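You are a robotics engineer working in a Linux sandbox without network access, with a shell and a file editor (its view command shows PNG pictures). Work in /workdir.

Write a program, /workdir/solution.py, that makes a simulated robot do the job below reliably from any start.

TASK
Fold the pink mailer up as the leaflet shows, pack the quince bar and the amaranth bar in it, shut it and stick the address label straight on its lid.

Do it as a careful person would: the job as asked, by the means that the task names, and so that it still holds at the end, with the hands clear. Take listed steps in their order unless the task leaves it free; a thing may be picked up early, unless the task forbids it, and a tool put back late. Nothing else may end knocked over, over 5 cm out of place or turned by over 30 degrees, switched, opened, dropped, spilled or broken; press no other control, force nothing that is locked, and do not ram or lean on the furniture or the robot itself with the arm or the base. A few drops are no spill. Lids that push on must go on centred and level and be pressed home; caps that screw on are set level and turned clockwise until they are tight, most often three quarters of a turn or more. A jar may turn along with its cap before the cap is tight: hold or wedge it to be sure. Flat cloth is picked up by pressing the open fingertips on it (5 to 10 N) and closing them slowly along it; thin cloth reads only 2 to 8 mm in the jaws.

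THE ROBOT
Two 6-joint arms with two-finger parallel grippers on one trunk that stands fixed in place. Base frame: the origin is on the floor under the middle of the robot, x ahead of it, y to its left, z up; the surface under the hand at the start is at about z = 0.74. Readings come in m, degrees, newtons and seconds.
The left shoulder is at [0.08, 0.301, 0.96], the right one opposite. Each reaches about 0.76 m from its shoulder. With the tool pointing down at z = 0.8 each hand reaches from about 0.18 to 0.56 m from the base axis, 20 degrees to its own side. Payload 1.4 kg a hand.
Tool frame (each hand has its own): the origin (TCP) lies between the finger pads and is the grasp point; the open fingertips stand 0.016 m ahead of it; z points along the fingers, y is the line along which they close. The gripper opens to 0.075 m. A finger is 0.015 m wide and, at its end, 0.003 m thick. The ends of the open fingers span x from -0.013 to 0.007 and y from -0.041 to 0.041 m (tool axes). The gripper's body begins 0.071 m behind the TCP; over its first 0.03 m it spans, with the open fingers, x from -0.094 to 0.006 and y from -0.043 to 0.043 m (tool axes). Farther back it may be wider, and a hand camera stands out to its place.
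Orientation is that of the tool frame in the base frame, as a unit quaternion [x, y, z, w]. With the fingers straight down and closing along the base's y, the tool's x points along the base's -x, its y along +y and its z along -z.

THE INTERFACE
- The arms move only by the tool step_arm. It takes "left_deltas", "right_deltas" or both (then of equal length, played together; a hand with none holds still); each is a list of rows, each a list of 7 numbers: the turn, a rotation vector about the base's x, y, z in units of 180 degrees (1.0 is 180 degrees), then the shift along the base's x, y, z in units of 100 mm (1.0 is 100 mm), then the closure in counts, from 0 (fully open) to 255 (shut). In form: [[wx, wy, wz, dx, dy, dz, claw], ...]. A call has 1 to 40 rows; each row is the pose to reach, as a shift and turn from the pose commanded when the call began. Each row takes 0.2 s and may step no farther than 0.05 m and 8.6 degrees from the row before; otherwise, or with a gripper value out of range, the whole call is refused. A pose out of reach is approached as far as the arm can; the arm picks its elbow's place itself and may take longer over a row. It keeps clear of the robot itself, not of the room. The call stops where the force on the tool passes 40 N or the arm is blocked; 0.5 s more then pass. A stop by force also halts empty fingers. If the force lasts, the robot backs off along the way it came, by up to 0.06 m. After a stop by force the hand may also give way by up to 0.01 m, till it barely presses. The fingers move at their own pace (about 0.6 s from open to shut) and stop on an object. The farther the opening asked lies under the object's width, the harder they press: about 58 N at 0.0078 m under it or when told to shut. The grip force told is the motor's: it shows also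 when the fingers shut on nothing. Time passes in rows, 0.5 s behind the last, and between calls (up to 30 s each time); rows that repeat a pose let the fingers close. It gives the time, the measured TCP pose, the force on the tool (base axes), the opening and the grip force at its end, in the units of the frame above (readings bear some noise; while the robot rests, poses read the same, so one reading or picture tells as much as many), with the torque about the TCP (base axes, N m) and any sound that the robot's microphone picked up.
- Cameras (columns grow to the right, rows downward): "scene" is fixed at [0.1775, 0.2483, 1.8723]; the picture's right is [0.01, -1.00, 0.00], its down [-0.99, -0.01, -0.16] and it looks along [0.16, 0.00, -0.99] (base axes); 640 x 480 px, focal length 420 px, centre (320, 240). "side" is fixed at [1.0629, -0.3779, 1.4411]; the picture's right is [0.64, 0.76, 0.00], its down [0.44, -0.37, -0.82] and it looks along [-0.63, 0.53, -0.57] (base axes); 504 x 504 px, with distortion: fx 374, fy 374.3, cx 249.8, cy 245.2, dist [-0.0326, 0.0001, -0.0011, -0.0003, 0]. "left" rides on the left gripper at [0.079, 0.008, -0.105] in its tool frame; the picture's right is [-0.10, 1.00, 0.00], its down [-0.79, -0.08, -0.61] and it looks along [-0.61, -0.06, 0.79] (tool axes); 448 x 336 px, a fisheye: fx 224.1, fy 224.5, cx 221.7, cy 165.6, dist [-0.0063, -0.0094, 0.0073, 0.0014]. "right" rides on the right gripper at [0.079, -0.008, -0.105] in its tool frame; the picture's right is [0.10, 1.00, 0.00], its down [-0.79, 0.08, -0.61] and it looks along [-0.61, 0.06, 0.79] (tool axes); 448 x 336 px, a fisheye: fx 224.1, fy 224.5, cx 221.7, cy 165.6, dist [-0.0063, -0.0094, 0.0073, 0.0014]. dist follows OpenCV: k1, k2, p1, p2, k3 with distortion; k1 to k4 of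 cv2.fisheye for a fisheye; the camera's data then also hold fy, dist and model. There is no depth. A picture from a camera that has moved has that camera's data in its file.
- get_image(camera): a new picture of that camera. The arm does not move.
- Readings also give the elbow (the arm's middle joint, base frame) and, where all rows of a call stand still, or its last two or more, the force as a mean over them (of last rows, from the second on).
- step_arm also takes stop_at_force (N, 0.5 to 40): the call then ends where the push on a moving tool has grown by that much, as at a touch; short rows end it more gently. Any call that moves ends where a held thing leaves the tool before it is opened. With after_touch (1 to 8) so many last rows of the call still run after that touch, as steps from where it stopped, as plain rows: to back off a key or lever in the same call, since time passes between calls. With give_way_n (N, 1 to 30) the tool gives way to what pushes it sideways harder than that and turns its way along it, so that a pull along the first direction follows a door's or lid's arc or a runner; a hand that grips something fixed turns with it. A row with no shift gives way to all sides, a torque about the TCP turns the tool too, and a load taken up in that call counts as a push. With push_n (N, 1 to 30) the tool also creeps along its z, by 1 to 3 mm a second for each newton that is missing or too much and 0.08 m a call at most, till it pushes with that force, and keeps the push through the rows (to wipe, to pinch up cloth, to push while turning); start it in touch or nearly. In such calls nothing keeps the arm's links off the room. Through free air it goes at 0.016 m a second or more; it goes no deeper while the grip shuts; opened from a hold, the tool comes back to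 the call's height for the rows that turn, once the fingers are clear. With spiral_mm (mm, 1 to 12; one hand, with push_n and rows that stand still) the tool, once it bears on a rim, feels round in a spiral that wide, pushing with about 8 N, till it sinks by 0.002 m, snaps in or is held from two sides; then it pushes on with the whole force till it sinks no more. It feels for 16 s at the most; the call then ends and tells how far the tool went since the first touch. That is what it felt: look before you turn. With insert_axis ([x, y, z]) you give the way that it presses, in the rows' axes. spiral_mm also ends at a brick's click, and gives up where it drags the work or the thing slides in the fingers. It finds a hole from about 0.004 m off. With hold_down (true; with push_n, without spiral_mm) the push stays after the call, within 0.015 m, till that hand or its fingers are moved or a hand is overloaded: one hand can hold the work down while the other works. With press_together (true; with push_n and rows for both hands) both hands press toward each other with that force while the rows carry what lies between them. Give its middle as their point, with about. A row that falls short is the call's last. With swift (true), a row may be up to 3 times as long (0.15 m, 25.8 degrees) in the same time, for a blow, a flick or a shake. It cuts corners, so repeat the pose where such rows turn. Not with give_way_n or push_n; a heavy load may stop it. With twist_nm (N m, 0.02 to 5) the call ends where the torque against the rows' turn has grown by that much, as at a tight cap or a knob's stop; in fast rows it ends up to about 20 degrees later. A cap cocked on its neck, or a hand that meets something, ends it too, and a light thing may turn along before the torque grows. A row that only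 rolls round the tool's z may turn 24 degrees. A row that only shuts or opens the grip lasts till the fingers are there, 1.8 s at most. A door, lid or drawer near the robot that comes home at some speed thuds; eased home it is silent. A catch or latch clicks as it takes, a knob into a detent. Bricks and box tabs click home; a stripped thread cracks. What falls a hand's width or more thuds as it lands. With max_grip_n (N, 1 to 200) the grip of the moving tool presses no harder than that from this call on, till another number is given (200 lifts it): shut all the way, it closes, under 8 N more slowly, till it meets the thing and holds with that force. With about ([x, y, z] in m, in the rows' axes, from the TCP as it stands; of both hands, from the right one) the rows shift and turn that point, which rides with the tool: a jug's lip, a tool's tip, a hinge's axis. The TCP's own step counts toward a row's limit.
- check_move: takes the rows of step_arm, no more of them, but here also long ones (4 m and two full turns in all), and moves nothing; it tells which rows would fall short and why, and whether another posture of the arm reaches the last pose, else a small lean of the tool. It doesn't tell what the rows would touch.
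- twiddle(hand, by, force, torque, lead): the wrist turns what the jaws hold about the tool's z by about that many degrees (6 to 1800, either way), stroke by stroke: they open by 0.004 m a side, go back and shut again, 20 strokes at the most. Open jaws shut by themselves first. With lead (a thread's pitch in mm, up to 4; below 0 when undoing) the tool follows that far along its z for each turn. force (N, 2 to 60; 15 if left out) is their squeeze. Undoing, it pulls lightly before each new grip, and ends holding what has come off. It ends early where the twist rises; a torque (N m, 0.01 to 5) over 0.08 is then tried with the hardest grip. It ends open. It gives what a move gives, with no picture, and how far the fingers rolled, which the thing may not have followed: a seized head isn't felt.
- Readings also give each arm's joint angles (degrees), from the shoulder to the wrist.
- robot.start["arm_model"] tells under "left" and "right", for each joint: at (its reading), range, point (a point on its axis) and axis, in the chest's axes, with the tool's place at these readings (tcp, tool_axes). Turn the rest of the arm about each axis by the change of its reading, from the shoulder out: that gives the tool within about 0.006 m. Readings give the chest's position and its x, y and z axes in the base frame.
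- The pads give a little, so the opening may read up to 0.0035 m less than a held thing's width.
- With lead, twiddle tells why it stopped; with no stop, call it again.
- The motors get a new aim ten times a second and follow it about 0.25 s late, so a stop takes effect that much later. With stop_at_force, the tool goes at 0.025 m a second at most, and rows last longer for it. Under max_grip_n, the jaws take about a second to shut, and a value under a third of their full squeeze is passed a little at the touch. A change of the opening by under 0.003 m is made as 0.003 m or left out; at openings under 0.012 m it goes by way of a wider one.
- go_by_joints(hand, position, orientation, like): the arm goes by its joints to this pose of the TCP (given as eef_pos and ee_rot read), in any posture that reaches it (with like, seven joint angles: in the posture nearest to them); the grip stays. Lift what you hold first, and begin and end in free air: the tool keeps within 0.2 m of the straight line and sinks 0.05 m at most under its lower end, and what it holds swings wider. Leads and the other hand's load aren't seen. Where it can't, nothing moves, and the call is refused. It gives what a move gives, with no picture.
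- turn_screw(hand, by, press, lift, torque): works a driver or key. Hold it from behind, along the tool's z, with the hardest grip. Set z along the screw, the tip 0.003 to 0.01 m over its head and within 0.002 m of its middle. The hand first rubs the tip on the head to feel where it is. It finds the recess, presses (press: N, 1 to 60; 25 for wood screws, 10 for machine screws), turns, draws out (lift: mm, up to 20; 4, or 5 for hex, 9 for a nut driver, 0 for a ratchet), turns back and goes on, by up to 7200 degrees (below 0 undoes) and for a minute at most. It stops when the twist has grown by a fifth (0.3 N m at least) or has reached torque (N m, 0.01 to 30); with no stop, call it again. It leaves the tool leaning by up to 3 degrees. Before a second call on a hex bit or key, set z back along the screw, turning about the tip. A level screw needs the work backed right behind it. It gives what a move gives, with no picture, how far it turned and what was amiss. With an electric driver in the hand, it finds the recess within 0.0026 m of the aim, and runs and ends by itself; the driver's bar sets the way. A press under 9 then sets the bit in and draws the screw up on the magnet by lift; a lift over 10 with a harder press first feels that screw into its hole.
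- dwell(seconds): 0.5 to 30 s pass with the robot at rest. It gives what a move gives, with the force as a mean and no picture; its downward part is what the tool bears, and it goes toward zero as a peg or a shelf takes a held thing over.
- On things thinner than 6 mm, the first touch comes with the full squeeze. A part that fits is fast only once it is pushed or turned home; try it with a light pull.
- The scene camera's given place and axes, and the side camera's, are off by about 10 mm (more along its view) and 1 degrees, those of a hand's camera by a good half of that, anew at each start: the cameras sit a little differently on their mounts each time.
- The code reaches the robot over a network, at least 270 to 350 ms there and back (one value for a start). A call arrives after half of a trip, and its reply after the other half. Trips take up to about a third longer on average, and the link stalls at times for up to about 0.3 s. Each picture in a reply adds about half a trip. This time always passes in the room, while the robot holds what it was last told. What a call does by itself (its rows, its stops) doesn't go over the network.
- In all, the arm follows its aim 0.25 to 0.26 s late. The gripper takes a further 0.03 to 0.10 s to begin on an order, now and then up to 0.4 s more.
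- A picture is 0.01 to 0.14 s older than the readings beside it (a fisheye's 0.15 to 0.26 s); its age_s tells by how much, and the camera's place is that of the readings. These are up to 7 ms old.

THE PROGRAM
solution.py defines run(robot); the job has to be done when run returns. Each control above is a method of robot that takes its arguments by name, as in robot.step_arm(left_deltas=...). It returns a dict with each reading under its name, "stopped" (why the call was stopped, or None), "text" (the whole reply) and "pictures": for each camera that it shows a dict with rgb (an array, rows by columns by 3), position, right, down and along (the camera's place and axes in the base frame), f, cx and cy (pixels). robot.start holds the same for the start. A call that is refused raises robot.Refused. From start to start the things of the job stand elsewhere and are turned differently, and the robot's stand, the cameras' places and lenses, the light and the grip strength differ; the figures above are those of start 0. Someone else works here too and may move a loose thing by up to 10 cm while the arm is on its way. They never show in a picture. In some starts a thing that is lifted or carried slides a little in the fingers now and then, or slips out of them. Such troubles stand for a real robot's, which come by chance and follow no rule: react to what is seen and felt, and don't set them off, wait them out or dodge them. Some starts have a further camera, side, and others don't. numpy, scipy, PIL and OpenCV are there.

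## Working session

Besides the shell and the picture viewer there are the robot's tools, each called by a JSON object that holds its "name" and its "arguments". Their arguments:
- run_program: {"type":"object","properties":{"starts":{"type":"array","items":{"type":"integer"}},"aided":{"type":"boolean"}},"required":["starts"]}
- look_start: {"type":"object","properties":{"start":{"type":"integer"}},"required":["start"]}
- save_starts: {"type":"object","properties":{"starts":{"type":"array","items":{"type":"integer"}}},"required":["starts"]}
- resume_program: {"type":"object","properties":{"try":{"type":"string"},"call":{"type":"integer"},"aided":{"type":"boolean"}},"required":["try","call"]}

Start 0 reads:
time: 0.0
left_eef_pos: [0.3237, 0.3194, 0.9797]
left_ee_rot: [0.001, 1.0, 0.004, 0.002]
left_wrist_force: [-0.8, -0.1, 0.1]
left_torque: [0.04, -0.01, 0.0]
left_width: 0.0751
left_gripper_force: 0.0
left_joint angles: [-3.3, 7.7, 0.0, 96.4, 75.7, 90.4, -3.5]
left_elbow: [0.1149, 0.3031, 1.2219]
right_eef_pos: [0.2725, -0.0145, 0.9558]
right_ee_rot: [-0.002, 1.0, 0.003, -0.001]
right_wrist_force: [0.5, 0.4, 0.7]
right_torque: [0.01, 0.03, 0.02]
right_width: 0.0751
right_gripper_force: 0.0
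right_joint angles: [47.9, 24.9, 0.0, 79.7, 75.3, 89.7, 47.8]
right_elbow: [0.148, -0.203, 1.2002]
chest position: [0.0001, -0.0001, 0.96]
chest axes: [[1.0, 0.0004, 0.0], [-0.0004, 1.0, 0.0], [0.0, 0.0, 1.0]]
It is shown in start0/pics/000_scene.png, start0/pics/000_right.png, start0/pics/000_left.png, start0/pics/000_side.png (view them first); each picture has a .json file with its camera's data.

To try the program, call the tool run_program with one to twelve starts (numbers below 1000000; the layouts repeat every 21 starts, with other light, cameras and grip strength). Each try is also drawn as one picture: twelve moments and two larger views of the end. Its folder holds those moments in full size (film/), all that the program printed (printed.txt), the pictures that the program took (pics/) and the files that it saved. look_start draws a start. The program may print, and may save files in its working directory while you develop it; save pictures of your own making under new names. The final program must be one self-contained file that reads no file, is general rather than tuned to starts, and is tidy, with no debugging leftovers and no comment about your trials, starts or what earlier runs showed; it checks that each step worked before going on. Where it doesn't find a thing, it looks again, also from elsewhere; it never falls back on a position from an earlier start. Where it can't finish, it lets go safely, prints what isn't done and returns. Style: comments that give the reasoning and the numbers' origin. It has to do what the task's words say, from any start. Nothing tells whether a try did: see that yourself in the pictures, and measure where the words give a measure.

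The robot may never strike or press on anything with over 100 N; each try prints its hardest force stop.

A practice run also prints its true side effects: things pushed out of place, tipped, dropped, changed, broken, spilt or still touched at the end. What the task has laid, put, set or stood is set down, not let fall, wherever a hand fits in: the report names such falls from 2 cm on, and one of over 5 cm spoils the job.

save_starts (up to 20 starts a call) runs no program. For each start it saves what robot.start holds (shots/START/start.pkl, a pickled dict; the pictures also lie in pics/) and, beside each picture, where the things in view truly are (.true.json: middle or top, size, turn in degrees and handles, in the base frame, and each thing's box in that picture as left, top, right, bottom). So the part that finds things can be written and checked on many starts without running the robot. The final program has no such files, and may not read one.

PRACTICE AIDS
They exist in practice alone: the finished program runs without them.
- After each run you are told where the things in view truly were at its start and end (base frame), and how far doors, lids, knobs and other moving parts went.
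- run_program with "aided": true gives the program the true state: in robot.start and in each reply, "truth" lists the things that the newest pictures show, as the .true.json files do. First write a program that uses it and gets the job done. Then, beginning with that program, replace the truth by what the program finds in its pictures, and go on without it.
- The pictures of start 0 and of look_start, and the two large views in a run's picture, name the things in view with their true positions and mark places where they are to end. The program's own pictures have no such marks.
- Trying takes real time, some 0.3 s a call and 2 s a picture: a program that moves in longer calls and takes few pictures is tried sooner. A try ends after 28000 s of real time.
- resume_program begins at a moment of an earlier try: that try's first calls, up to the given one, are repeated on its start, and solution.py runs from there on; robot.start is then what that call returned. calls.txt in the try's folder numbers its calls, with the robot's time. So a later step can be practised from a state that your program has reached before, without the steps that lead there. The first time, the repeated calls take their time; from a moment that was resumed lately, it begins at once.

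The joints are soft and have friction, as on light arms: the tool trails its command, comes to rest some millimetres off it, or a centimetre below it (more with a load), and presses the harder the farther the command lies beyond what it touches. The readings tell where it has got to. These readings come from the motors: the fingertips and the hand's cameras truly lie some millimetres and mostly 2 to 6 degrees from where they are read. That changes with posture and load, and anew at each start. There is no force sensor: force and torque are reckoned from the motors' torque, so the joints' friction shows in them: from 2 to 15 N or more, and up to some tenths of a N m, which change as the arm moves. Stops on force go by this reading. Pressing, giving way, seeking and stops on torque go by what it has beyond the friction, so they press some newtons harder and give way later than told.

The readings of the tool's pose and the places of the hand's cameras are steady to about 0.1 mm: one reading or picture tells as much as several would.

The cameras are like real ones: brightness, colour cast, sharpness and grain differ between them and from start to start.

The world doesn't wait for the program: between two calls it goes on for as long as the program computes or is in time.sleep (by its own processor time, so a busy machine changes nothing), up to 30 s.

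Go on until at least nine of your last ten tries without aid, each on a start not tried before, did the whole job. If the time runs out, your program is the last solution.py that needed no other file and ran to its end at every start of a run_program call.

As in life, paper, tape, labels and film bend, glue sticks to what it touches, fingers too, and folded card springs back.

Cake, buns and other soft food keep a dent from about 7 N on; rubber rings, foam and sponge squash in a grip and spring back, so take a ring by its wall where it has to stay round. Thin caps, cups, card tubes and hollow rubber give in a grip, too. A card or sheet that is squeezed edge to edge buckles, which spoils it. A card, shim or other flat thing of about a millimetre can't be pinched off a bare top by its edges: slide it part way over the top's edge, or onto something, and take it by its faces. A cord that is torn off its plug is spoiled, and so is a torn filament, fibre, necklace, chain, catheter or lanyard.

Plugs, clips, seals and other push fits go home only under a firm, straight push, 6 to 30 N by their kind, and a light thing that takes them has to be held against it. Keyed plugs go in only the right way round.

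```bash
cd /workdir; ls -laR . | head -60; for f in start0/pics/*.json; do echo $f; cat $f; echo; done; nproc; free -g; python3 -c "import cv2, scipy, numpy; print(cv2.__version__, scipy.__version__, numpy.__version__)"; pip list 2>/dev/null
```

```text
.:
total 16
drwxr-xr-x  4 agent agent 4096 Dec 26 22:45 .
drwxr-xr-x 22 root  root  4096 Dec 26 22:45 ..
drwxr-xr-x  2 agent agent 4096 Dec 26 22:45 pics
drwxr-xr-x  3 agent agent 4096 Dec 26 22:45 start0

./pics:
total 8
drwxr-xr-x 2 agent agent 4096 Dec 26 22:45 .
drwxr-xr-x 4 agent agent 4096 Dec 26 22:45 ..

./start0:
total 12
drwxr-xr-x 3 agent agent 4096 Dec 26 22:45 .
drwxr-xr-x 4 agent agent 4096 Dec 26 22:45 ..
drwxr-xr-x 2 agent agent 4096 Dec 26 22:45 pics

./start0/pics:
total 1204
drwxr-xr-x 2 agent agent   4096 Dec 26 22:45 .
drwxr-xr-x 3 agent agent   4096 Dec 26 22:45 ..
-rw-r--r-- 1 agent agent    274 Jan  1  1970 000_left.json
-rw-r--r-- 1 agent agent 222829 Jan  1  1970 000_left.png
-rw-r--r-- 1 agent agent    276 Jan  1  1970 000_right.json
-rw-r--r-- 1 agent agent 258473 Jan  1  1970 000_right.png
-rw-r--r-- 1 agent agent    198 Jan  1  1970 000_scene.json
-rw-r--r-- 1 agent agent 436966 Jan  1  1970 000_scene.png
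-rw-r--r-- 1 agent agent    278 Jan  1  1970 000_side.json
-rw-r--r-- 1 agent agent 281879 Jan  1  1970 000_side.png
start0/pics/000_left.json
{"position": [0.2445, 0.3271, 1.0838], "right": [0.0988, 0.9951, 0.0081], "down": [0.7856, -0.0829, 0.6131], "along": [0.6108, -0.0543, -0.79], "f": 224.1, "cx": 221.7, "cy": 165.6, "fy": 224.5, "dist": [-0.0063, -0.0094, 0.0073, 0.0014], "model": "fisheye", "age_s": 0.207}
start0/pics/000_right.json
{"position": [0.1933, -0.0223, 1.0604], "right": [-0.1009, 0.9948, 0.0058], "down": [0.7885, 0.0764, 0.6102], "along": [0.6066, 0.0662, -0.7923], "f": 224.1, "cx": 221.7, "cy": 165.6, "fy": 224.5, "dist": [-0.0063, -0.0094, 0.0073, 0.0014], "model": "fisheye", "age_s": 0.214}
start0/pics/000_scene.json
{"position": [0.1775, 0.2483, 1.8723], "right": [0.0125, -0.9999, 0.0], "down": [-0.9863, -0.0123, -0.1644], "along": [0.1644, 0.0021, -0.9864], "f": 420.0, "cx": 320.0, "cy": 240.0, "age_s": 0.027}
start0/pics/000_side.json
{"position": [1.0629, -0.3779, 1.4411], "right": [0.6442, 0.7648, 0.0], "down": [0.4387, -0.3695, -0.8192], "along": [-0.6266, 0.5277, -0.5735], "f": 374.0, "cx": 249.8, "cy": 245.2, "fy": 374.3, "dist": [-0.0326, 0.0001, -0.0011, -0.0003, 0], "model": "radial", "age_s": 0.034}
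2
               total        used        free      shared  buff/cache   available
Mem:               3           0           3           0           0           3
Swap:              0           0           0
4.12.0 1.16.1 2.3.5
```

View /workdir/start0/pics/000_scene.png

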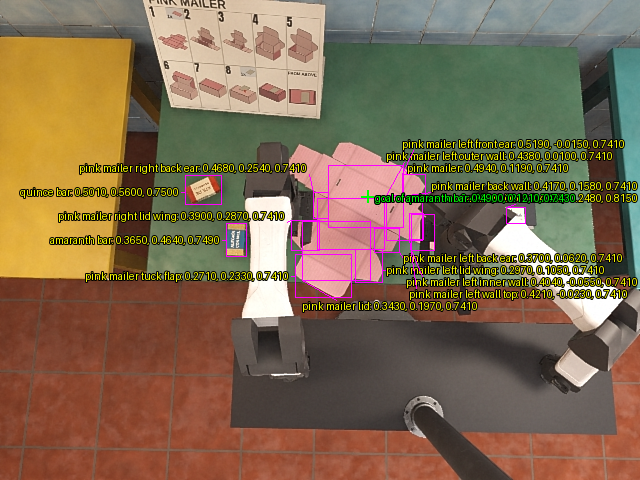

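View /workdir/start0/pics/000_right.png

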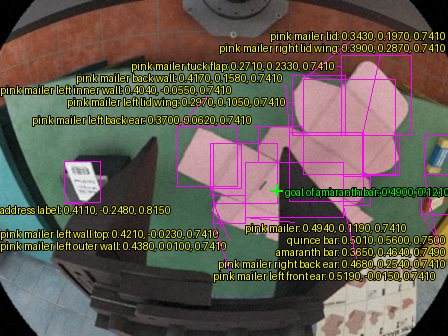

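View /workdir/start0/pics/000_left.png

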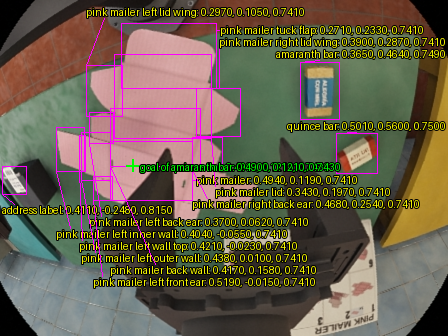

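View /workdir/start0/pics/000_side.png

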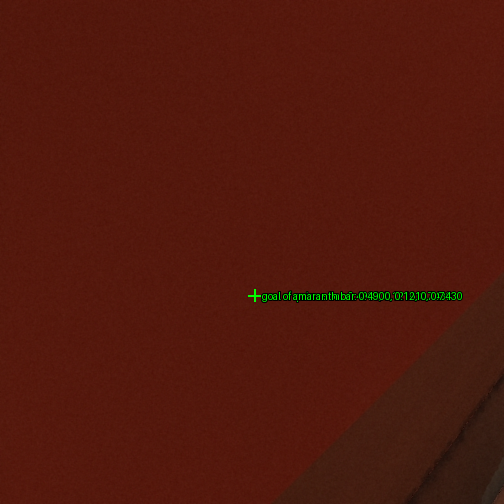

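{"name": "save_starts", "arguments": {"starts": [0,1,2,3,4,5,6,7,8,9,10,11,12,13,14,15,16,17,18,19]}}

```text
shots/0: start.pkl, pics/000_scene.true.json, pics/000_right.true.json, pics/000_left.true.json, pics/000_side.true.json
shots/1: start.pkl, pics/000_scene.true.json, pics/000_right.true.json, pics/000_left.true.json, pics/000_side.true.json
shots/2: start.pkl, pics/000_scene.true.json, pics/000_right.true.json, pics/000_left.true.json, pics/000_side.true.json
shots/3: start.pkl, pics/000_scene.true.json, pics/000_right.true.json, pics/000_left.true.json, pics/000_side.true.json
shots/4: start.pkl, pics/000_scene.true.json, pics/000_right.true.json, pics/000_left.true.json, pics/000_side.true.json
shots/5: start.pkl, pics/000_scene.true.json, pics/000_right.true.json, pics/000_left.true.json, pics/000_side.true.json
shots/6: start.pkl, pics/000_scene.true.json, pics/000_right.true.json, pics/000_left.true.json, pics/000_side.true.json
shots/7: start.pkl, pics/000_scene.true.json, pics/000_right.true.json, pics/000_left.true.json, pics/000_side.true.json
shots/8: start.pkl, pics/000_scene.true.json, pics/000_right.true.json, pics/000_left.true.json, pics/000_side.true.json
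shots/9: start.pkl, pics/000_scene.true.json, pics/000_right.true.json, pics/000_left.true.json, pics/000_side.true.json
shots/10: start.pkl, pics/000_scene.true.json, pics/000_right.true.json, pics/000_left.true.json, pics/000_side.true.json
shots/11: start.pkl, pics/000_scene.true.json, pics/000_right.true.json, pics/000_left.true.json, pics/000_side.true.json
shots/12: start.pkl, pics/000_scene.true.json, pics/000_right.true.json, pics/000_left.true.json, pics/000_side.true.json
shots/13: start.pkl, pics/000_scene.true.json, pics/000_right.true.json, pics/000_left.true.json, pics/000_side.true.json
shots/14: start.pkl, pics/000_scene.true.json, pics/000_right.true.json, pics/000_left.true.json, pics/000_side.true.json
shots/15: start.pkl, pics/000_scene.true.json, pics/000_right.true.json, pics/000_left.true.json, pics/000_side.true.json
shots/16: start.pkl, pics/000_scene.true.json, pics/000_right.true.json, pics/000_left.true.json, pics/000_side.true.json
shots/17: start.pkl, pics/000_scene.true.json, pics/000_right.true.json, pics/000_left.true.json, pics/000_side.true.json
shots/18: start.pkl, pics/000_scene.true.json, pics/000_right.true.json, pics/000_left.true.json, pics/000_side.true.json
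shots/19: start.pkl, pics/000_scene.true.json, pics/000_right.true.json, pics/000_left.true.json, pics/000_side.true.json
```

{"name": "save_starts", "arguments": {"starts": [20]}}

```text
shots/20: start.pkl, pics/000_scene.true.json, pics/000_right.true.json, pics/000_left.true.json, pics/000_side.true.json
```

```bash
cd /workdir; ls -R shots/0; for c in scene right left side; do echo $c; cat shots/0/pics/000_$c.true.json; echo; done; python3 -c "
import pickle
d=pickle.load(open('shots/0/start.pkl','rb'))
for k,v in d.items():
    if k=='pictures':
        for c,p in v.items(): print(c,{a:(b if a!='rgb' else b.shape) for a,b in p.items()})
    else: print(k,repr(v))
"
```

```text
shots/0:
pics
start.pkl

shots/0/pics:
000_left.json
000_left.png
000_left.true.json
000_right.json
000_right.png
000_right.true.json
000_scene.json
000_scene.png
000_scene.true.json
000_side.json
000_side.png
000_side.true.json
scene
{"time_s": 0.0, "things": [{"name": "pink mailer", "centre": [0.494, 0.119, 0.741], "size": [0.176, 0.103, 0.003], "yaw": 63.0, "tilt": 0, "foot_top_z": [0.74, 0.743], "box": [328, 165, 403, 227]}, {"name": "quince bar", "centre": [0.501, 0.56, 0.75], "size": [0.085, 0.046, 0.02], "yaw": 117.0, "tilt": 0, "foot_top_z": [0.74, 0.76], "box": [185, 175, 221, 204]}, {"name": "pink mailer inside", "top": [0.49, 0.121, 0.743], "size": [0.132, 0.076], "yaw": 63.0}, {"name": "amaranth bar", "centre": [0.365, 0.464, 0.749], "size": [0.085, 0.046, 0.018], "yaw": -1.0, "tilt": 0, "foot_top_z": [0.74, 0.758], "box": [226, 223, 246, 256]}, {"name": "address label", "centre": [0.411, -0.248, 0.815], "size": [0.056, 0.08, 0.0], "yaw": -89.0, "tilt": 0, "foot_top_z": [0.815, 0.816], "box": [506, 207, 525, 223]}, {"name": "pink mailer left back ear", "centre": [0.37, 0.062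, 0.741], "handles": [[0.366, 0.045, 0.741]], "moves": "turns", "axis": [-0.89, 0.45, 0.0], "pivot": [0.378, 0.083, 0.741], "now": 0.0, "shut_open": [90.0, 0.0], "box": [374, 228, 399, 252]}, {"name": "pink mailer right lid wing", "centre": [0.39, 0.287, 0.741], "handles": [[0.393, 0.314, 0.741]], "moves": "turns", "axis": [0.89, -0.45, 0.0], "pivot": [0.379, 0.264, 0.741], "now": 0.0, "shut_open": [90.0, 0.0], "box": [291, 220, 319, 250]}, {"name": "pink mailer left lid wing", "centre": [0.297, 0.105, 0.741], "handles": [[0.277, 0.087, 0.741]], "moves": "turns", "axis": [-0.89, 0.45, 0.0], "pivot": [0.309, 0.127, 0.741], "now": 0.0, "shut_open": [90.0, 0.0], "box": [355, 249, 382, 282]}, {"name": "pink mailer left inner wall", "centre": [0.404, -0.055, 0.741], "handles": [[0.392, -0.078, 0.741]], "moves": "turns", "axis": [-0.89, 0.45, 0.0], "pivot": [0.419, -0.026, 0.741], "now": -0.0, "shut_open": [90.0, 0.0], "box": [411, 214, 434, 250]}, {"name": "pink mailer left wall top", "centre": [0.421, -0.023, 0.741], "moves": "turns", "axis": [-0.89, 0.45, 0.0], "pivot": [0.422, -0.02, 0.741], "now": -0.0, "shut_open": [90.0, 0.0], "box": [409, 213, 423, 239]}, {"name": "pink mailer tuck flap", "centre": [0.271, 0.233, 0.741], "handles": [[0.251, 0.243, 0.741]], "moves": "turns", "axis": [0.45, 0.89, 0.0], "pivot": [0.298, 0.219, 0.741], "now": -0.0, "shut_open": [90.0, 0.0], "box": [295, 254, 351, 297]}, {"name": "pink mailer lid", "centre": [0.343, 0.197, 0.741], "moves": "turns", "axis": [0.45, 0.89, 0.0], "pivot": [0.387, 0.174, 0.741], "now": -0.0, "shut_open": [90.0, 0.0], "box": [302, 221, 370, 280]}, {"name": "pink mailer left outer wall", "centre": [0.438, 0.01, 0.741], "moves": "turns", "axis": [-0.89, 0.45, 0.0], "pivot": [0.453, 0.041, 0.741], "now": -0.0, "shut_open":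 [90.0, 0.0], "box": [386, 195, 422, 240]}, {"name": "pink mailer right back ear", "centre": [0.468, 0.254, 0.741], "handles": [[0.479, 0.267, 0.741]], "moves": "turns", "axis": [0.89, -0.45, 0.0], "pivot": [0.455, 0.234, 0.741], "now": 0.0, "shut_open": [90.0, 0.0], "box": [313, 192, 328, 218]}, {"name": "pink mailer back wall", "centre": [0.417, 0.158, 0.741], "moves": "turns", "axis": [0.45, 0.89, 0.0], "pivot": [0.448, 0.143, 0.741], "now": -0.0, "shut_open": [90.0, 0.0], "box": [317, 198, 384, 249]}, {"name": "pink mailer left front ear", "centre": [0.519, -0.015, 0.741], "handles": [[0.508, -0.028, 0.741]], "moves": "turns", "axis": [-0.89, 0.45, 0.0], "pivot": [0.532, 0.005, 0.741], "now": -0.0, "shut_open": [90.0, 0.0], "box": [402, 174, 425, 200]}]}
right
{"time_s": 0.0, "things": [{"name": "pink mailer", "centre": [0.494, 0.119, 0.741], "size": [0.176, 0.103, 0.003], "yaw": 63.0, "tilt": 0, "foot_top_z": [0.74, 0.743], "box": [245, 162, 343, 217]}, {"name": "quince bar", "centre": [0.501, 0.56, 0.75], "size": [0.085, 0.046, 0.02], "yaw": 117.0, "tilt": 0, "foot_top_z": [0.74, 0.76], "box": [421, 187, 448, 214]}, {"name": "pink mailer inside", "top": [0.49, 0.121, 0.743], "size": [0.132, 0.076], "yaw": 63.0}, {"name": "amaranth bar", "centre": [0.365, 0.464, 0.749], "size": [0.085, 0.046, 0.018], "yaw": -1.0, "tilt": 0, "foot_top_z": [0.74, 0.758], "box": [424, 135, 453, 174]}, {"name": "address label", "centre": [0.411, -0.248, 0.815], "size": [0.056, 0.08, 0.0], "yaw": -89.0, "tilt": 0, "foot_top_z": [0.815, 0.816], "box": [64, 161, 100, 202]}, {"name": "pink mailer left back ear", "centre": [0.37, 0.062, 0.741], "handles": [[0.366, 0.045, 0.741]], "moves": "turns", "axis": [-0.89, 0.45, 0.0], "pivot": [0.378, 0.083, 0.741], "now": 0.0, "shut_open": [90.0, 0.0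], "box": [258, 126, 303, 162]}, {"name": "pink mailer right lid wing", "centre": [0.39, 0.287, 0.741], "handles": [[0.393, 0.314, 0.741]], "moves": "turns", "axis": [0.89, -0.45, 0.0], "pivot": [0.379, 0.264, 0.741], "now": 0.0, "shut_open": [90.0, 0.0], "box": [362, 135, 399, 175]}, {"name": "pink mailer left lid wing", "centre": [0.297, 0.105, 0.741], "handles": [[0.277, 0.087, 0.741]], "moves": "turns", "axis": [-0.89, 0.45, 0.0], "pivot": [0.309, 0.127, 0.741], "now": 0.0, "shut_open": [90.0, 0.0], "box": [292, 75, 345, 135]}, {"name": "pink mailer left inner wall", "centre": [0.404, -0.055, 0.741], "handles": [[0.392, -0.078, 0.741]], "moves": "turns", "axis": [-0.89, 0.45, 0.0], "pivot": [0.419, -0.026, 0.741], "now": -0.0, "shut_open": [90.0, 0.0], "box": [177, 127, 237, 186]}, {"name": "pink mailer left wall top", "centre": [0.421, -0.023, 0.741], "moves": "turns", "axis": [-0.89, 0.45, 0.0], "pivot": [0.422, -0.02, 0.741], "now": -0.0, "shut_open": [90.0, 0.0], "box": [210, 143, 241, 188]}, {"name": "pink mailer tuck flap", "centre": [0.271, 0.233, 0.741], "handles": [[0.251, 0.243, 0.741]], "moves": "turns", "axis": [0.45, 0.89, 0.0], "pivot": [0.298, 0.219, 0.741], "now": -0.0, "shut_open": [90.0, 0.0], "box": [341, 55, 411, 135]}, {"name": "pink mailer lid", "centre": [0.343, 0.197, 0.741], "moves": "turns", "axis": [0.45, 0.89, 0.0], "pivot": [0.387, 0.174, 0.741], "now": -0.0, "shut_open": [90.0, 0.0], "box": [303, 79, 395, 174]}, {"name": "pink mailer left outer wall", "centre": [0.438, 0.01, 0.741], "moves": "turns", "axis": [-0.89, 0.45, 0.0], "pivot": [0.453, 0.041, 0.741], "now": -0.0, "shut_open": [90.0, 0.0], "box": [213, 143, 277, 203]}, {"name": "pink mailer right back ear", "centre": [0.468, 0.254, 0.741], "handles": [[0.479, 0.267, 0.741]], "moves":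 "turns", "axis": [0.89, -0.45, 0.0], "pivot": [0.455, 0.234, 0.741], "now": 0.0, "shut_open": [90.0, 0.0], "box": [343, 176, 370, 205]}, {"name": "pink mailer back wall", "centre": [0.417, 0.158, 0.741], "moves": "turns", "axis": [0.45, 0.89, 0.0], "pivot": [0.448, 0.143, 0.741], "now": -0.0, "shut_open": [90.0, 0.0], "box": [289, 132, 363, 201]}, {"name": "pink mailer left front ear", "centre": [0.519, -0.015, 0.741], "handles": [[0.508, -0.028, 0.741]], "moves": "turns", "axis": [-0.89, 0.45, 0.0], "pivot": [0.532, 0.005, 0.741], "now": -0.0, "shut_open": [90.0, 0.0], "box": [213, 195, 245, 223]}]}
left
{"time_s": 0.0, "things": [{"name": "pink mailer", "centre": [0.494, 0.119, 0.741], "size": [0.176, 0.103, 0.003], "yaw": 63.0, "tilt": 0, "foot_top_z": [0.74, 0.743], "box": [110, 141, 192, 200]}, {"name": "quince bar", "centre": [0.501, 0.56, 0.75], "size": [0.085, 0.046, 0.02], "yaw": 117.0, "tilt": 0, "foot_top_z": [0.74, 0.76], "box": [336, 133, 377, 173]}, {"name": "pink mailer inside", "top": [0.49, 0.121, 0.743], "size": [0.132, 0.076], "yaw": 63.0}, {"name": "amaranth bar", "centre": [0.365, 0.464, 0.749], "size": [0.085, 0.046, 0.018], "yaw": -1.0, "tilt": 0, "foot_top_z": [0.74, 0.758], "box": [300, 62, 339, 119]}, {"name": "address label", "centre": [0.411, -0.248, 0.815], "size": [0.056, 0.08, 0.0], "yaw": -89.0, "tilt": 0, "foot_top_z": [0.815, 0.816], "box": [2, 166, 26, 194]}, {"name": "pink mailer left back ear", "centre": [0.37, 0.062, 0.741], "handles": [[0.366, 0.045, 0.741]], "moves": "turns", "axis": [-0.89, 0.45, 0.0], "pivot": [0.378, 0.083, 0.741], "now": 0.0, "shut_open": [90.0, 0.0], "box": [89, 112, 113, 143]}, {"name": "pink mailer right lid wing", "centre": [0.39, 0.287, 0.741], "handles": [[0.393, 0.314, 0.741]], "moves": "turns", "axis":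 [0.89, -0.45, 0.0], "pivot": [0.379, 0.264, 0.741], "now": 0.0, "shut_open": [90.0, 0.0], "box": [196, 88, 240, 136]}, {"name": "pink mailer left lid wing", "centre": [0.297, 0.105, 0.741], "handles": [[0.277, 0.087, 0.741]], "moves": "turns", "axis": [-0.89, 0.45, 0.0], "pivot": [0.309, 0.127, 0.741], "now": 0.0, "shut_open": [90.0, 0.0], "box": [86, 65, 122, 116]}, {"name": "pink mailer left inner wall", "centre": [0.404, -0.055, 0.741], "handles": [[0.392, -0.078, 0.741]], "moves": "turns", "axis": [-0.89, 0.45, 0.0], "pivot": [0.419, -0.026, 0.741], "now": -0.0, "shut_open": [90.0, 0.0], "box": [56, 127, 84, 171]}, {"name": "pink mailer left wall top", "centre": [0.421, -0.023, 0.741], "moves": "turns", "axis": [-0.89, 0.45, 0.0], "pivot": [0.422, -0.02, 0.741], "now": -0.0, "shut_open": [90.0, 0.0], "box": [79, 135, 85, 171]}, {"name": "pink mailer tuck flap", "centre": [0.271, 0.233, 0.741], "handles": [[0.251, 0.243, 0.741]], "moves": "turns", "axis": [0.45, 0.89, 0.0], "pivot": [0.298, 0.219, 0.741], "now": -0.0, "shut_open": [90.0, 0.0], "box": [121, 23, 216, 88]}, {"name": "pink mailer lid", "centre": [0.343, 0.197, 0.741], "moves": "turns", "axis": [0.45, 0.89, 0.0], "pivot": [0.387, 0.174, 0.741], "now": -0.0, "shut_open": [90.0, 0.0], "box": [114, 54, 211, 138]}, {"name": "pink mailer left outer wall", "centre": [0.438, 0.01, 0.741], "moves": "turns", "axis": [-0.89, 0.45, 0.0], "pivot": [0.453, 0.041, 0.741], "now": -0.0, "shut_open": [90.0, 0.0], "box": [81, 132, 110, 180]}, {"name": "pink mailer right back ear", "centre": [0.468, 0.254, 0.741], "handles": [[0.479, 0.267, 0.741]], "moves": "turns", "axis": [0.89, -0.45, 0.0], "pivot": [0.455, 0.234, 0.741], "now": 0.0, "shut_open": [90.0, 0.0], "box": [192, 137, 222, 170]}, {"name": "pink mailer back wall",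 "centre": [0.417, 0.158, 0.741], "moves": "turns", "axis": [0.45, 0.89, 0.0], "pivot": [0.448, 0.143, 0.741], "now": -0.0, "shut_open": [90.0, 0.0], "box": [110, 108, 200, 166]}, {"name": "pink mailer left front ear", "centre": [0.519, -0.015, 0.741], "handles": [[0.508, -0.028, 0.741]], "moves": "turns", "axis": [-0.89, 0.45, 0.0], "pivot": [0.532, 0.005, 0.741], "now": -0.0, "shut_open": [90.0, 0.0], "box": [93, 176, 112, 200]}]}
side
{"time_s": 0.0, "things": [{"name": "pink mailer", "centre": [0.494, 0.119, 0.741], "size": [0.176, 0.103, 0.003], "yaw": 63.0, "tilt": 0, "foot_top_z": [0.74, 0.743]}, {"name": "quince bar", "centre": [0.501, 0.56, 0.75], "size": [0.085, 0.046, 0.02], "yaw": 117.0, "tilt": 0, "foot_top_z": [0.74, 0.76]}, {"name": "pink mailer inside", "top": [0.49, 0.121, 0.743], "size": [0.132, 0.076], "yaw": 63.0}, {"name": "amaranth bar", "centre": [0.365, 0.464, 0.749], "size": [0.085, 0.046, 0.018], "yaw": -1.0, "tilt": 0, "foot_top_z": [0.74, 0.758]}, {"name": "address label", "centre": [0.411, -0.248, 0.815], "size": [0.056, 0.08, 0.0], "yaw": -89.0, "tilt": 0, "foot_top_z": [0.815, 0.816]}, {"name": "pink mailer left back ear", "centre": [0.37, 0.062, 0.741], "handles": [[0.366, 0.045, 0.741]], "moves": "turns", "axis": [-0.89, 0.45, 0.0], "pivot": [0.378, 0.083, 0.741], "now": 0.0, "shut_open": [90.0, 0.0]}, {"name": "pink mailer right lid wing", "centre": [0.39, 0.287, 0.741], "handles": [[0.393, 0.314, 0.741]], "moves": "turns", "axis": [0.89, -0.45, 0.0], "pivot": [0.379, 0.264, 0.741], "now": 0.0, "shut_open": [90.0, 0.0]}, {"name": "pink mailer left lid wing", "centre": [0.297, 0.105, 0.741], "handles": [[0.277, 0.087, 0.741]], "moves": "turns", "axis": [-0.89, 0.45, 0.0], "pivot": [0.309, 0.127, 0.741], "now": 0.0, "shut_open": [90.0, 0.0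]}, {"name": "pink mailer left inner wall", "centre": [0.404, -0.055, 0.741], "handles": [[0.392, -0.078, 0.741]], "moves": "turns", "axis": [-0.89, 0.45, 0.0], "pivot": [0.419, -0.026, 0.741], "now": -0.0, "shut_open": [90.0, 0.0]}, {"name": "pink mailer left wall top", "centre": [0.421, -0.023, 0.741], "moves": "turns", "axis": [-0.89, 0.45, 0.0], "pivot": [0.422, -0.02, 0.741], "now": -0.0, "shut_open": [90.0, 0.0]}, {"name": "pink mailer tuck flap", "centre": [0.271, 0.233, 0.741], "handles": [[0.251, 0.243, 0.741]], "moves": "turns", "axis": [0.45, 0.89, 0.0], "pivot": [0.298, 0.219, 0.741], "now": -0.0, "shut_open": [90.0, 0.0]}, {"name": "pink mailer lid", "centre": [0.343, 0.197, 0.741], "moves": "turns", "axis": [0.45, 0.89, 0.0], "pivot": [0.387, 0.174, 0.741], "now": -0.0, "shut_open": [90.0, 0.0]}, {"name": "pink mailer left outer wall", "centre": [0.438, 0.01, 0.741], "moves": "turns", "axis": [-0.89, 0.45, 0.0], "pivot": [0.453, 0.041, 0.741], "now": -0.0, "shut_open": [90.0, 0.0]}, {"name": "pink mailer right back ear", "centre": [0.468, 0.254, 0.741], "handles": [[0.479, 0.267, 0.741]], "moves": "turns", "axis": [0.89, -0.45, 0.0], "pivot": [0.455, 0.234, 0.741], "now": 0.0, "shut_open": [90.0, 0.0]}, {"name": "pink mailer back wall", "centre": [0.417, 0.158, 0.741], "moves": "turns", "axis": [0.45, 0.89, 0.0], "pivot": [0.448, 0.143, 0.741], "now": -0.0, "shut_open": [90.0, 0.0]}, {"name": "pink mailer left front ear", "centre": [0.519, -0.015, 0.741], "handles": [[0.508, -0.028, 0.741]], "moves": "turns", "axis": [-0.89, 0.45, 0.0], "pivot": [0.532, 0.005, 0.741], "now": -0.0, "shut_open": [90.0, 0.0]}]}
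stopped None
text 'time: 0.0\nleft_eef_pos: [0.3237, 0.3194, 0.9797]\nleft_ee_rot: [0.001, 1.0, 0.004, 0.002]\nleft_wrist_force: [-0.8, -0.1, 0.1]\nleft_torque: [0.04, -0.01, 0.0]\nleft_width: 0.0751\nleft_gripper_force: 0.0\nleft_joint angles: [-3.3, 7.7, 0.0, 96.4, 75.7, 90.4, -3.5]\nleft_elbow: [0.1149, 0.3031, 1.2219]\nright_eef_pos: [0.2725, -0.0145, 0.9558]\nright_ee_rot: [-0.002, 1.0, 0.003, -0.001]\nright_wrist_force: [0.5, 0.4, 0.7]\nright_torque: [0.01, 0.03, 0.02]\nright_width: 0.0751\nright_gripper_force: 0.0\nright_joint angles: [47.9, 24.9, 0.0, 79.7, 75.3, 89.7, 47.8]\nright_elbow: [0.148, -0.203, 1.2002]\nchest position: [0.0001, -0.0001, 0.96]\nchest axes: [[1.0, 0.0004, 0.0], [-0.0004, 1.0, 0.0], [0.0, 0.0, 1.0]]'
time 0.0
left_eef_pos [0.3237, 0.3194, 0.9797]
left_ee_rot [0.001, 1.0, 0.004, 0.002]
left_wrist_force [-0.8, -0.1, 0.1]
left_torque [0.04, -0.01, 0.0]
left_width 0.0751
left_gripper_force 0.0
left_joint angles [-3.3, 7.7, 0.0, 96.4, 75.7, 90.4, -3.5]
left_elbow [0.1149, 0.3031, 1.2219]
right_eef_pos [0.2725, -0.0145, 0.9558]
right_ee_rot [-0.002, 1.0, 0.003, -0.001]
right_wrist_force [0.5, 0.4, 0.7]
right_torque [0.01, 0.03, 0.02]
right_width 0.0751
right_gripper_force 0.0
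right_joint angles [47.9, 24.9, 0.0, 79.7, 75.3, 89.7, 47.8]
right_elbow [0.148, -0.203, 1.2002]
chest position [0.0001, -0.0001, 0.96]
chest axes [[1.0, 0.0004, 0.0], [-0.0004, 1.0, 0.0], [0.0, 0.0, 1.0]]
scene {'position': array([0.1775, 0.2483, 1.8723]), 'right': array([ 0.0125, -0.9999,  0.    ]), 'down': array([-0.9863, -0.0123, -0.1644]), 'along': array([ 0.1644,  0.0021, -0.9864]), 'f': 420.0, 'cx': 320.0, 'cy': 240.0, 'age_s': 0.027, 'rgb': (480, 640, 3)}
right {'position': array([ 0.1933, -0.0223,  1.0604]), 'right': array([-0.1009,  0.9948,  0.0058]), 'down': array([0.7885, 0.0764, 0.6102]), 'along': array([ 0.6066,  0.0662, -0.7923]), 'f': 224.1, 'cx': 221.7, 'cy': 165.6, 'fy': 224.5, 'dist': array([-0.0063, -0.0094,  0.0073,  0.0014]), 'model': 'fisheye', 'age_s': 0.214, 'rgb': (336, 448, 3)}
left {'position': array([0.2445, 0.3271, 1.0838]), 'right': array([0.0988, 0.9951, 0.0081]), 'down': array([ 0.7856, -0.0829,  0.6131]), 'along': array([ 0.6108, -0.0543, -0.79  ]), 'f': 224.1, 'cx': 221.7, 'cy': 165.6, 'fy': 224.5, 'dist': array([-0.0063, -0.0094,  0.0073,  0.0014]), 'model': 'fisheye', 'age_s': 0.207, 'rgb': (336, 448, 3)}
side {'position': array([ 1.0629, -0.3779,  1.4411]), 'right': array([0.6442, 0.7648, 0.    ]), 'down': array([ 0.4387, -0.3695, -0.8192]), 'along': array([-0.6266,  0.5277, -0.5735]), 'f': 374.0, 'cx': 249.8, 'cy': 245.2, 'fy': 374.3, 'dist': array([-0.0326,  0.0001, -0.0011, -0.0003,  0.    ]), 'model': 'radial', 'age_s': 0.034, 'rgb': (504, 504, 3)}
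arm_model {'left': {'at': [-3.35, 7.7, 0.0, 96.41, 75.7, 90.42, -3.51], 'range': [[-148.0, 173.0], [-88.0, 118.0], [0.0, 0.0], [2.0, 175.0], [-88.0, 88.0], [2.0, 178.0], [-118.0, 118.0]], 'point': [[0.06, 0.3, -0.0409], [0.08, 0.3011, 0.0], [0.08, 0.3011, 0.0], [0.1153, 0.3032, 0.2616], [0.3671, 0.3179, 0.2601], [0.4068, 0.3203, 0.1862], [0.3674, 0.3182, 0.1508]], 'axis': [[0.0, 0.0, -1.0], [-0.0584, 0.9983, 0.0], [0.0, 0.0, 0.0], [-0.0584, 0.9983, 0.0], [-0.0584, 0.9983, 0.0], [0.9983, 0.0584, 0.0032], [-0.0028, -0.0074, 1.0]], 'slides': [False, False, False, False, False, False, False], 'tcp': [0.3238, 0.3193, 0.0197], 'tool_axes': [[-1.0, 0.0028, -0.0028], [0.0028, 1.0, 0.0074], [0.0028, 0.0074, -1.0]]}, 'right': {'at': [47.95, 24.87, 0.0, 79.66, 75.31, 89.7, 47.81], 'range': [[-148.0, 173.0], [-88.0, 118.0], [0.0, 0.0], [2.0, 175.0], [-88.0, 88.0], [2.0, 178.0], [-118.0, 118.0]], 'point': [[0.06, -0.3, -0.0409], [0.0734, -0.2851, 0.0], [0.0734, -0.2851, 0.0], [0.1477, -0.2027, 0.2395], [0.3167, -0.0154, 0.2362], [0.3433, 0.014, 0.1623], [0.3168, -0.0151, 0.1269]], 'axis': [[0.0, 0.0, 1.0], [-0.7425, 0.6698, 0.0], [0.0, 0.0, 0.0], [-0.7425, 0.6698, 0.0], [-0.7425, 0.6698, 0.0], [-0.6698, -0.7425, -0.0028], [-0.002, 0.0056, -1.0]], 'slides': [False, False, False, False, False, False, False], 'tcp': [0.2725, -0.0145, -0.0041], 'tool_axes': [[-1.0, -0.0024, 0.002], [-0.0024, 1.0, 0.0056], [-0.002, 0.0056, -1.0]]}}
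```

```bash
cd /workdir; mkdir -p tmp; python3 -c "
import cv2, numpy as np
ims=[cv2.imread(f'shots/{i}/pics/000_scene.png') for i in range(21)]
for k in range(0,21,6):
    s=ims[k:k+6]
    while len(s)<6: s.append(np.zeros_like(ims[0]))
    cv2.imwrite(f'tmp/sc{k//6}.png',np.vstack([np.hstack(s[:3]),np.hstack(s[3:])]))
im=ims[0][0:130,140:340]
cv2.imwrite('tmp/leaf.png',cv2.resize(im,None,fx=6,fy=6,interpolation=cv2.INTER_CUBIC))
"
```

```text
(no output)
```

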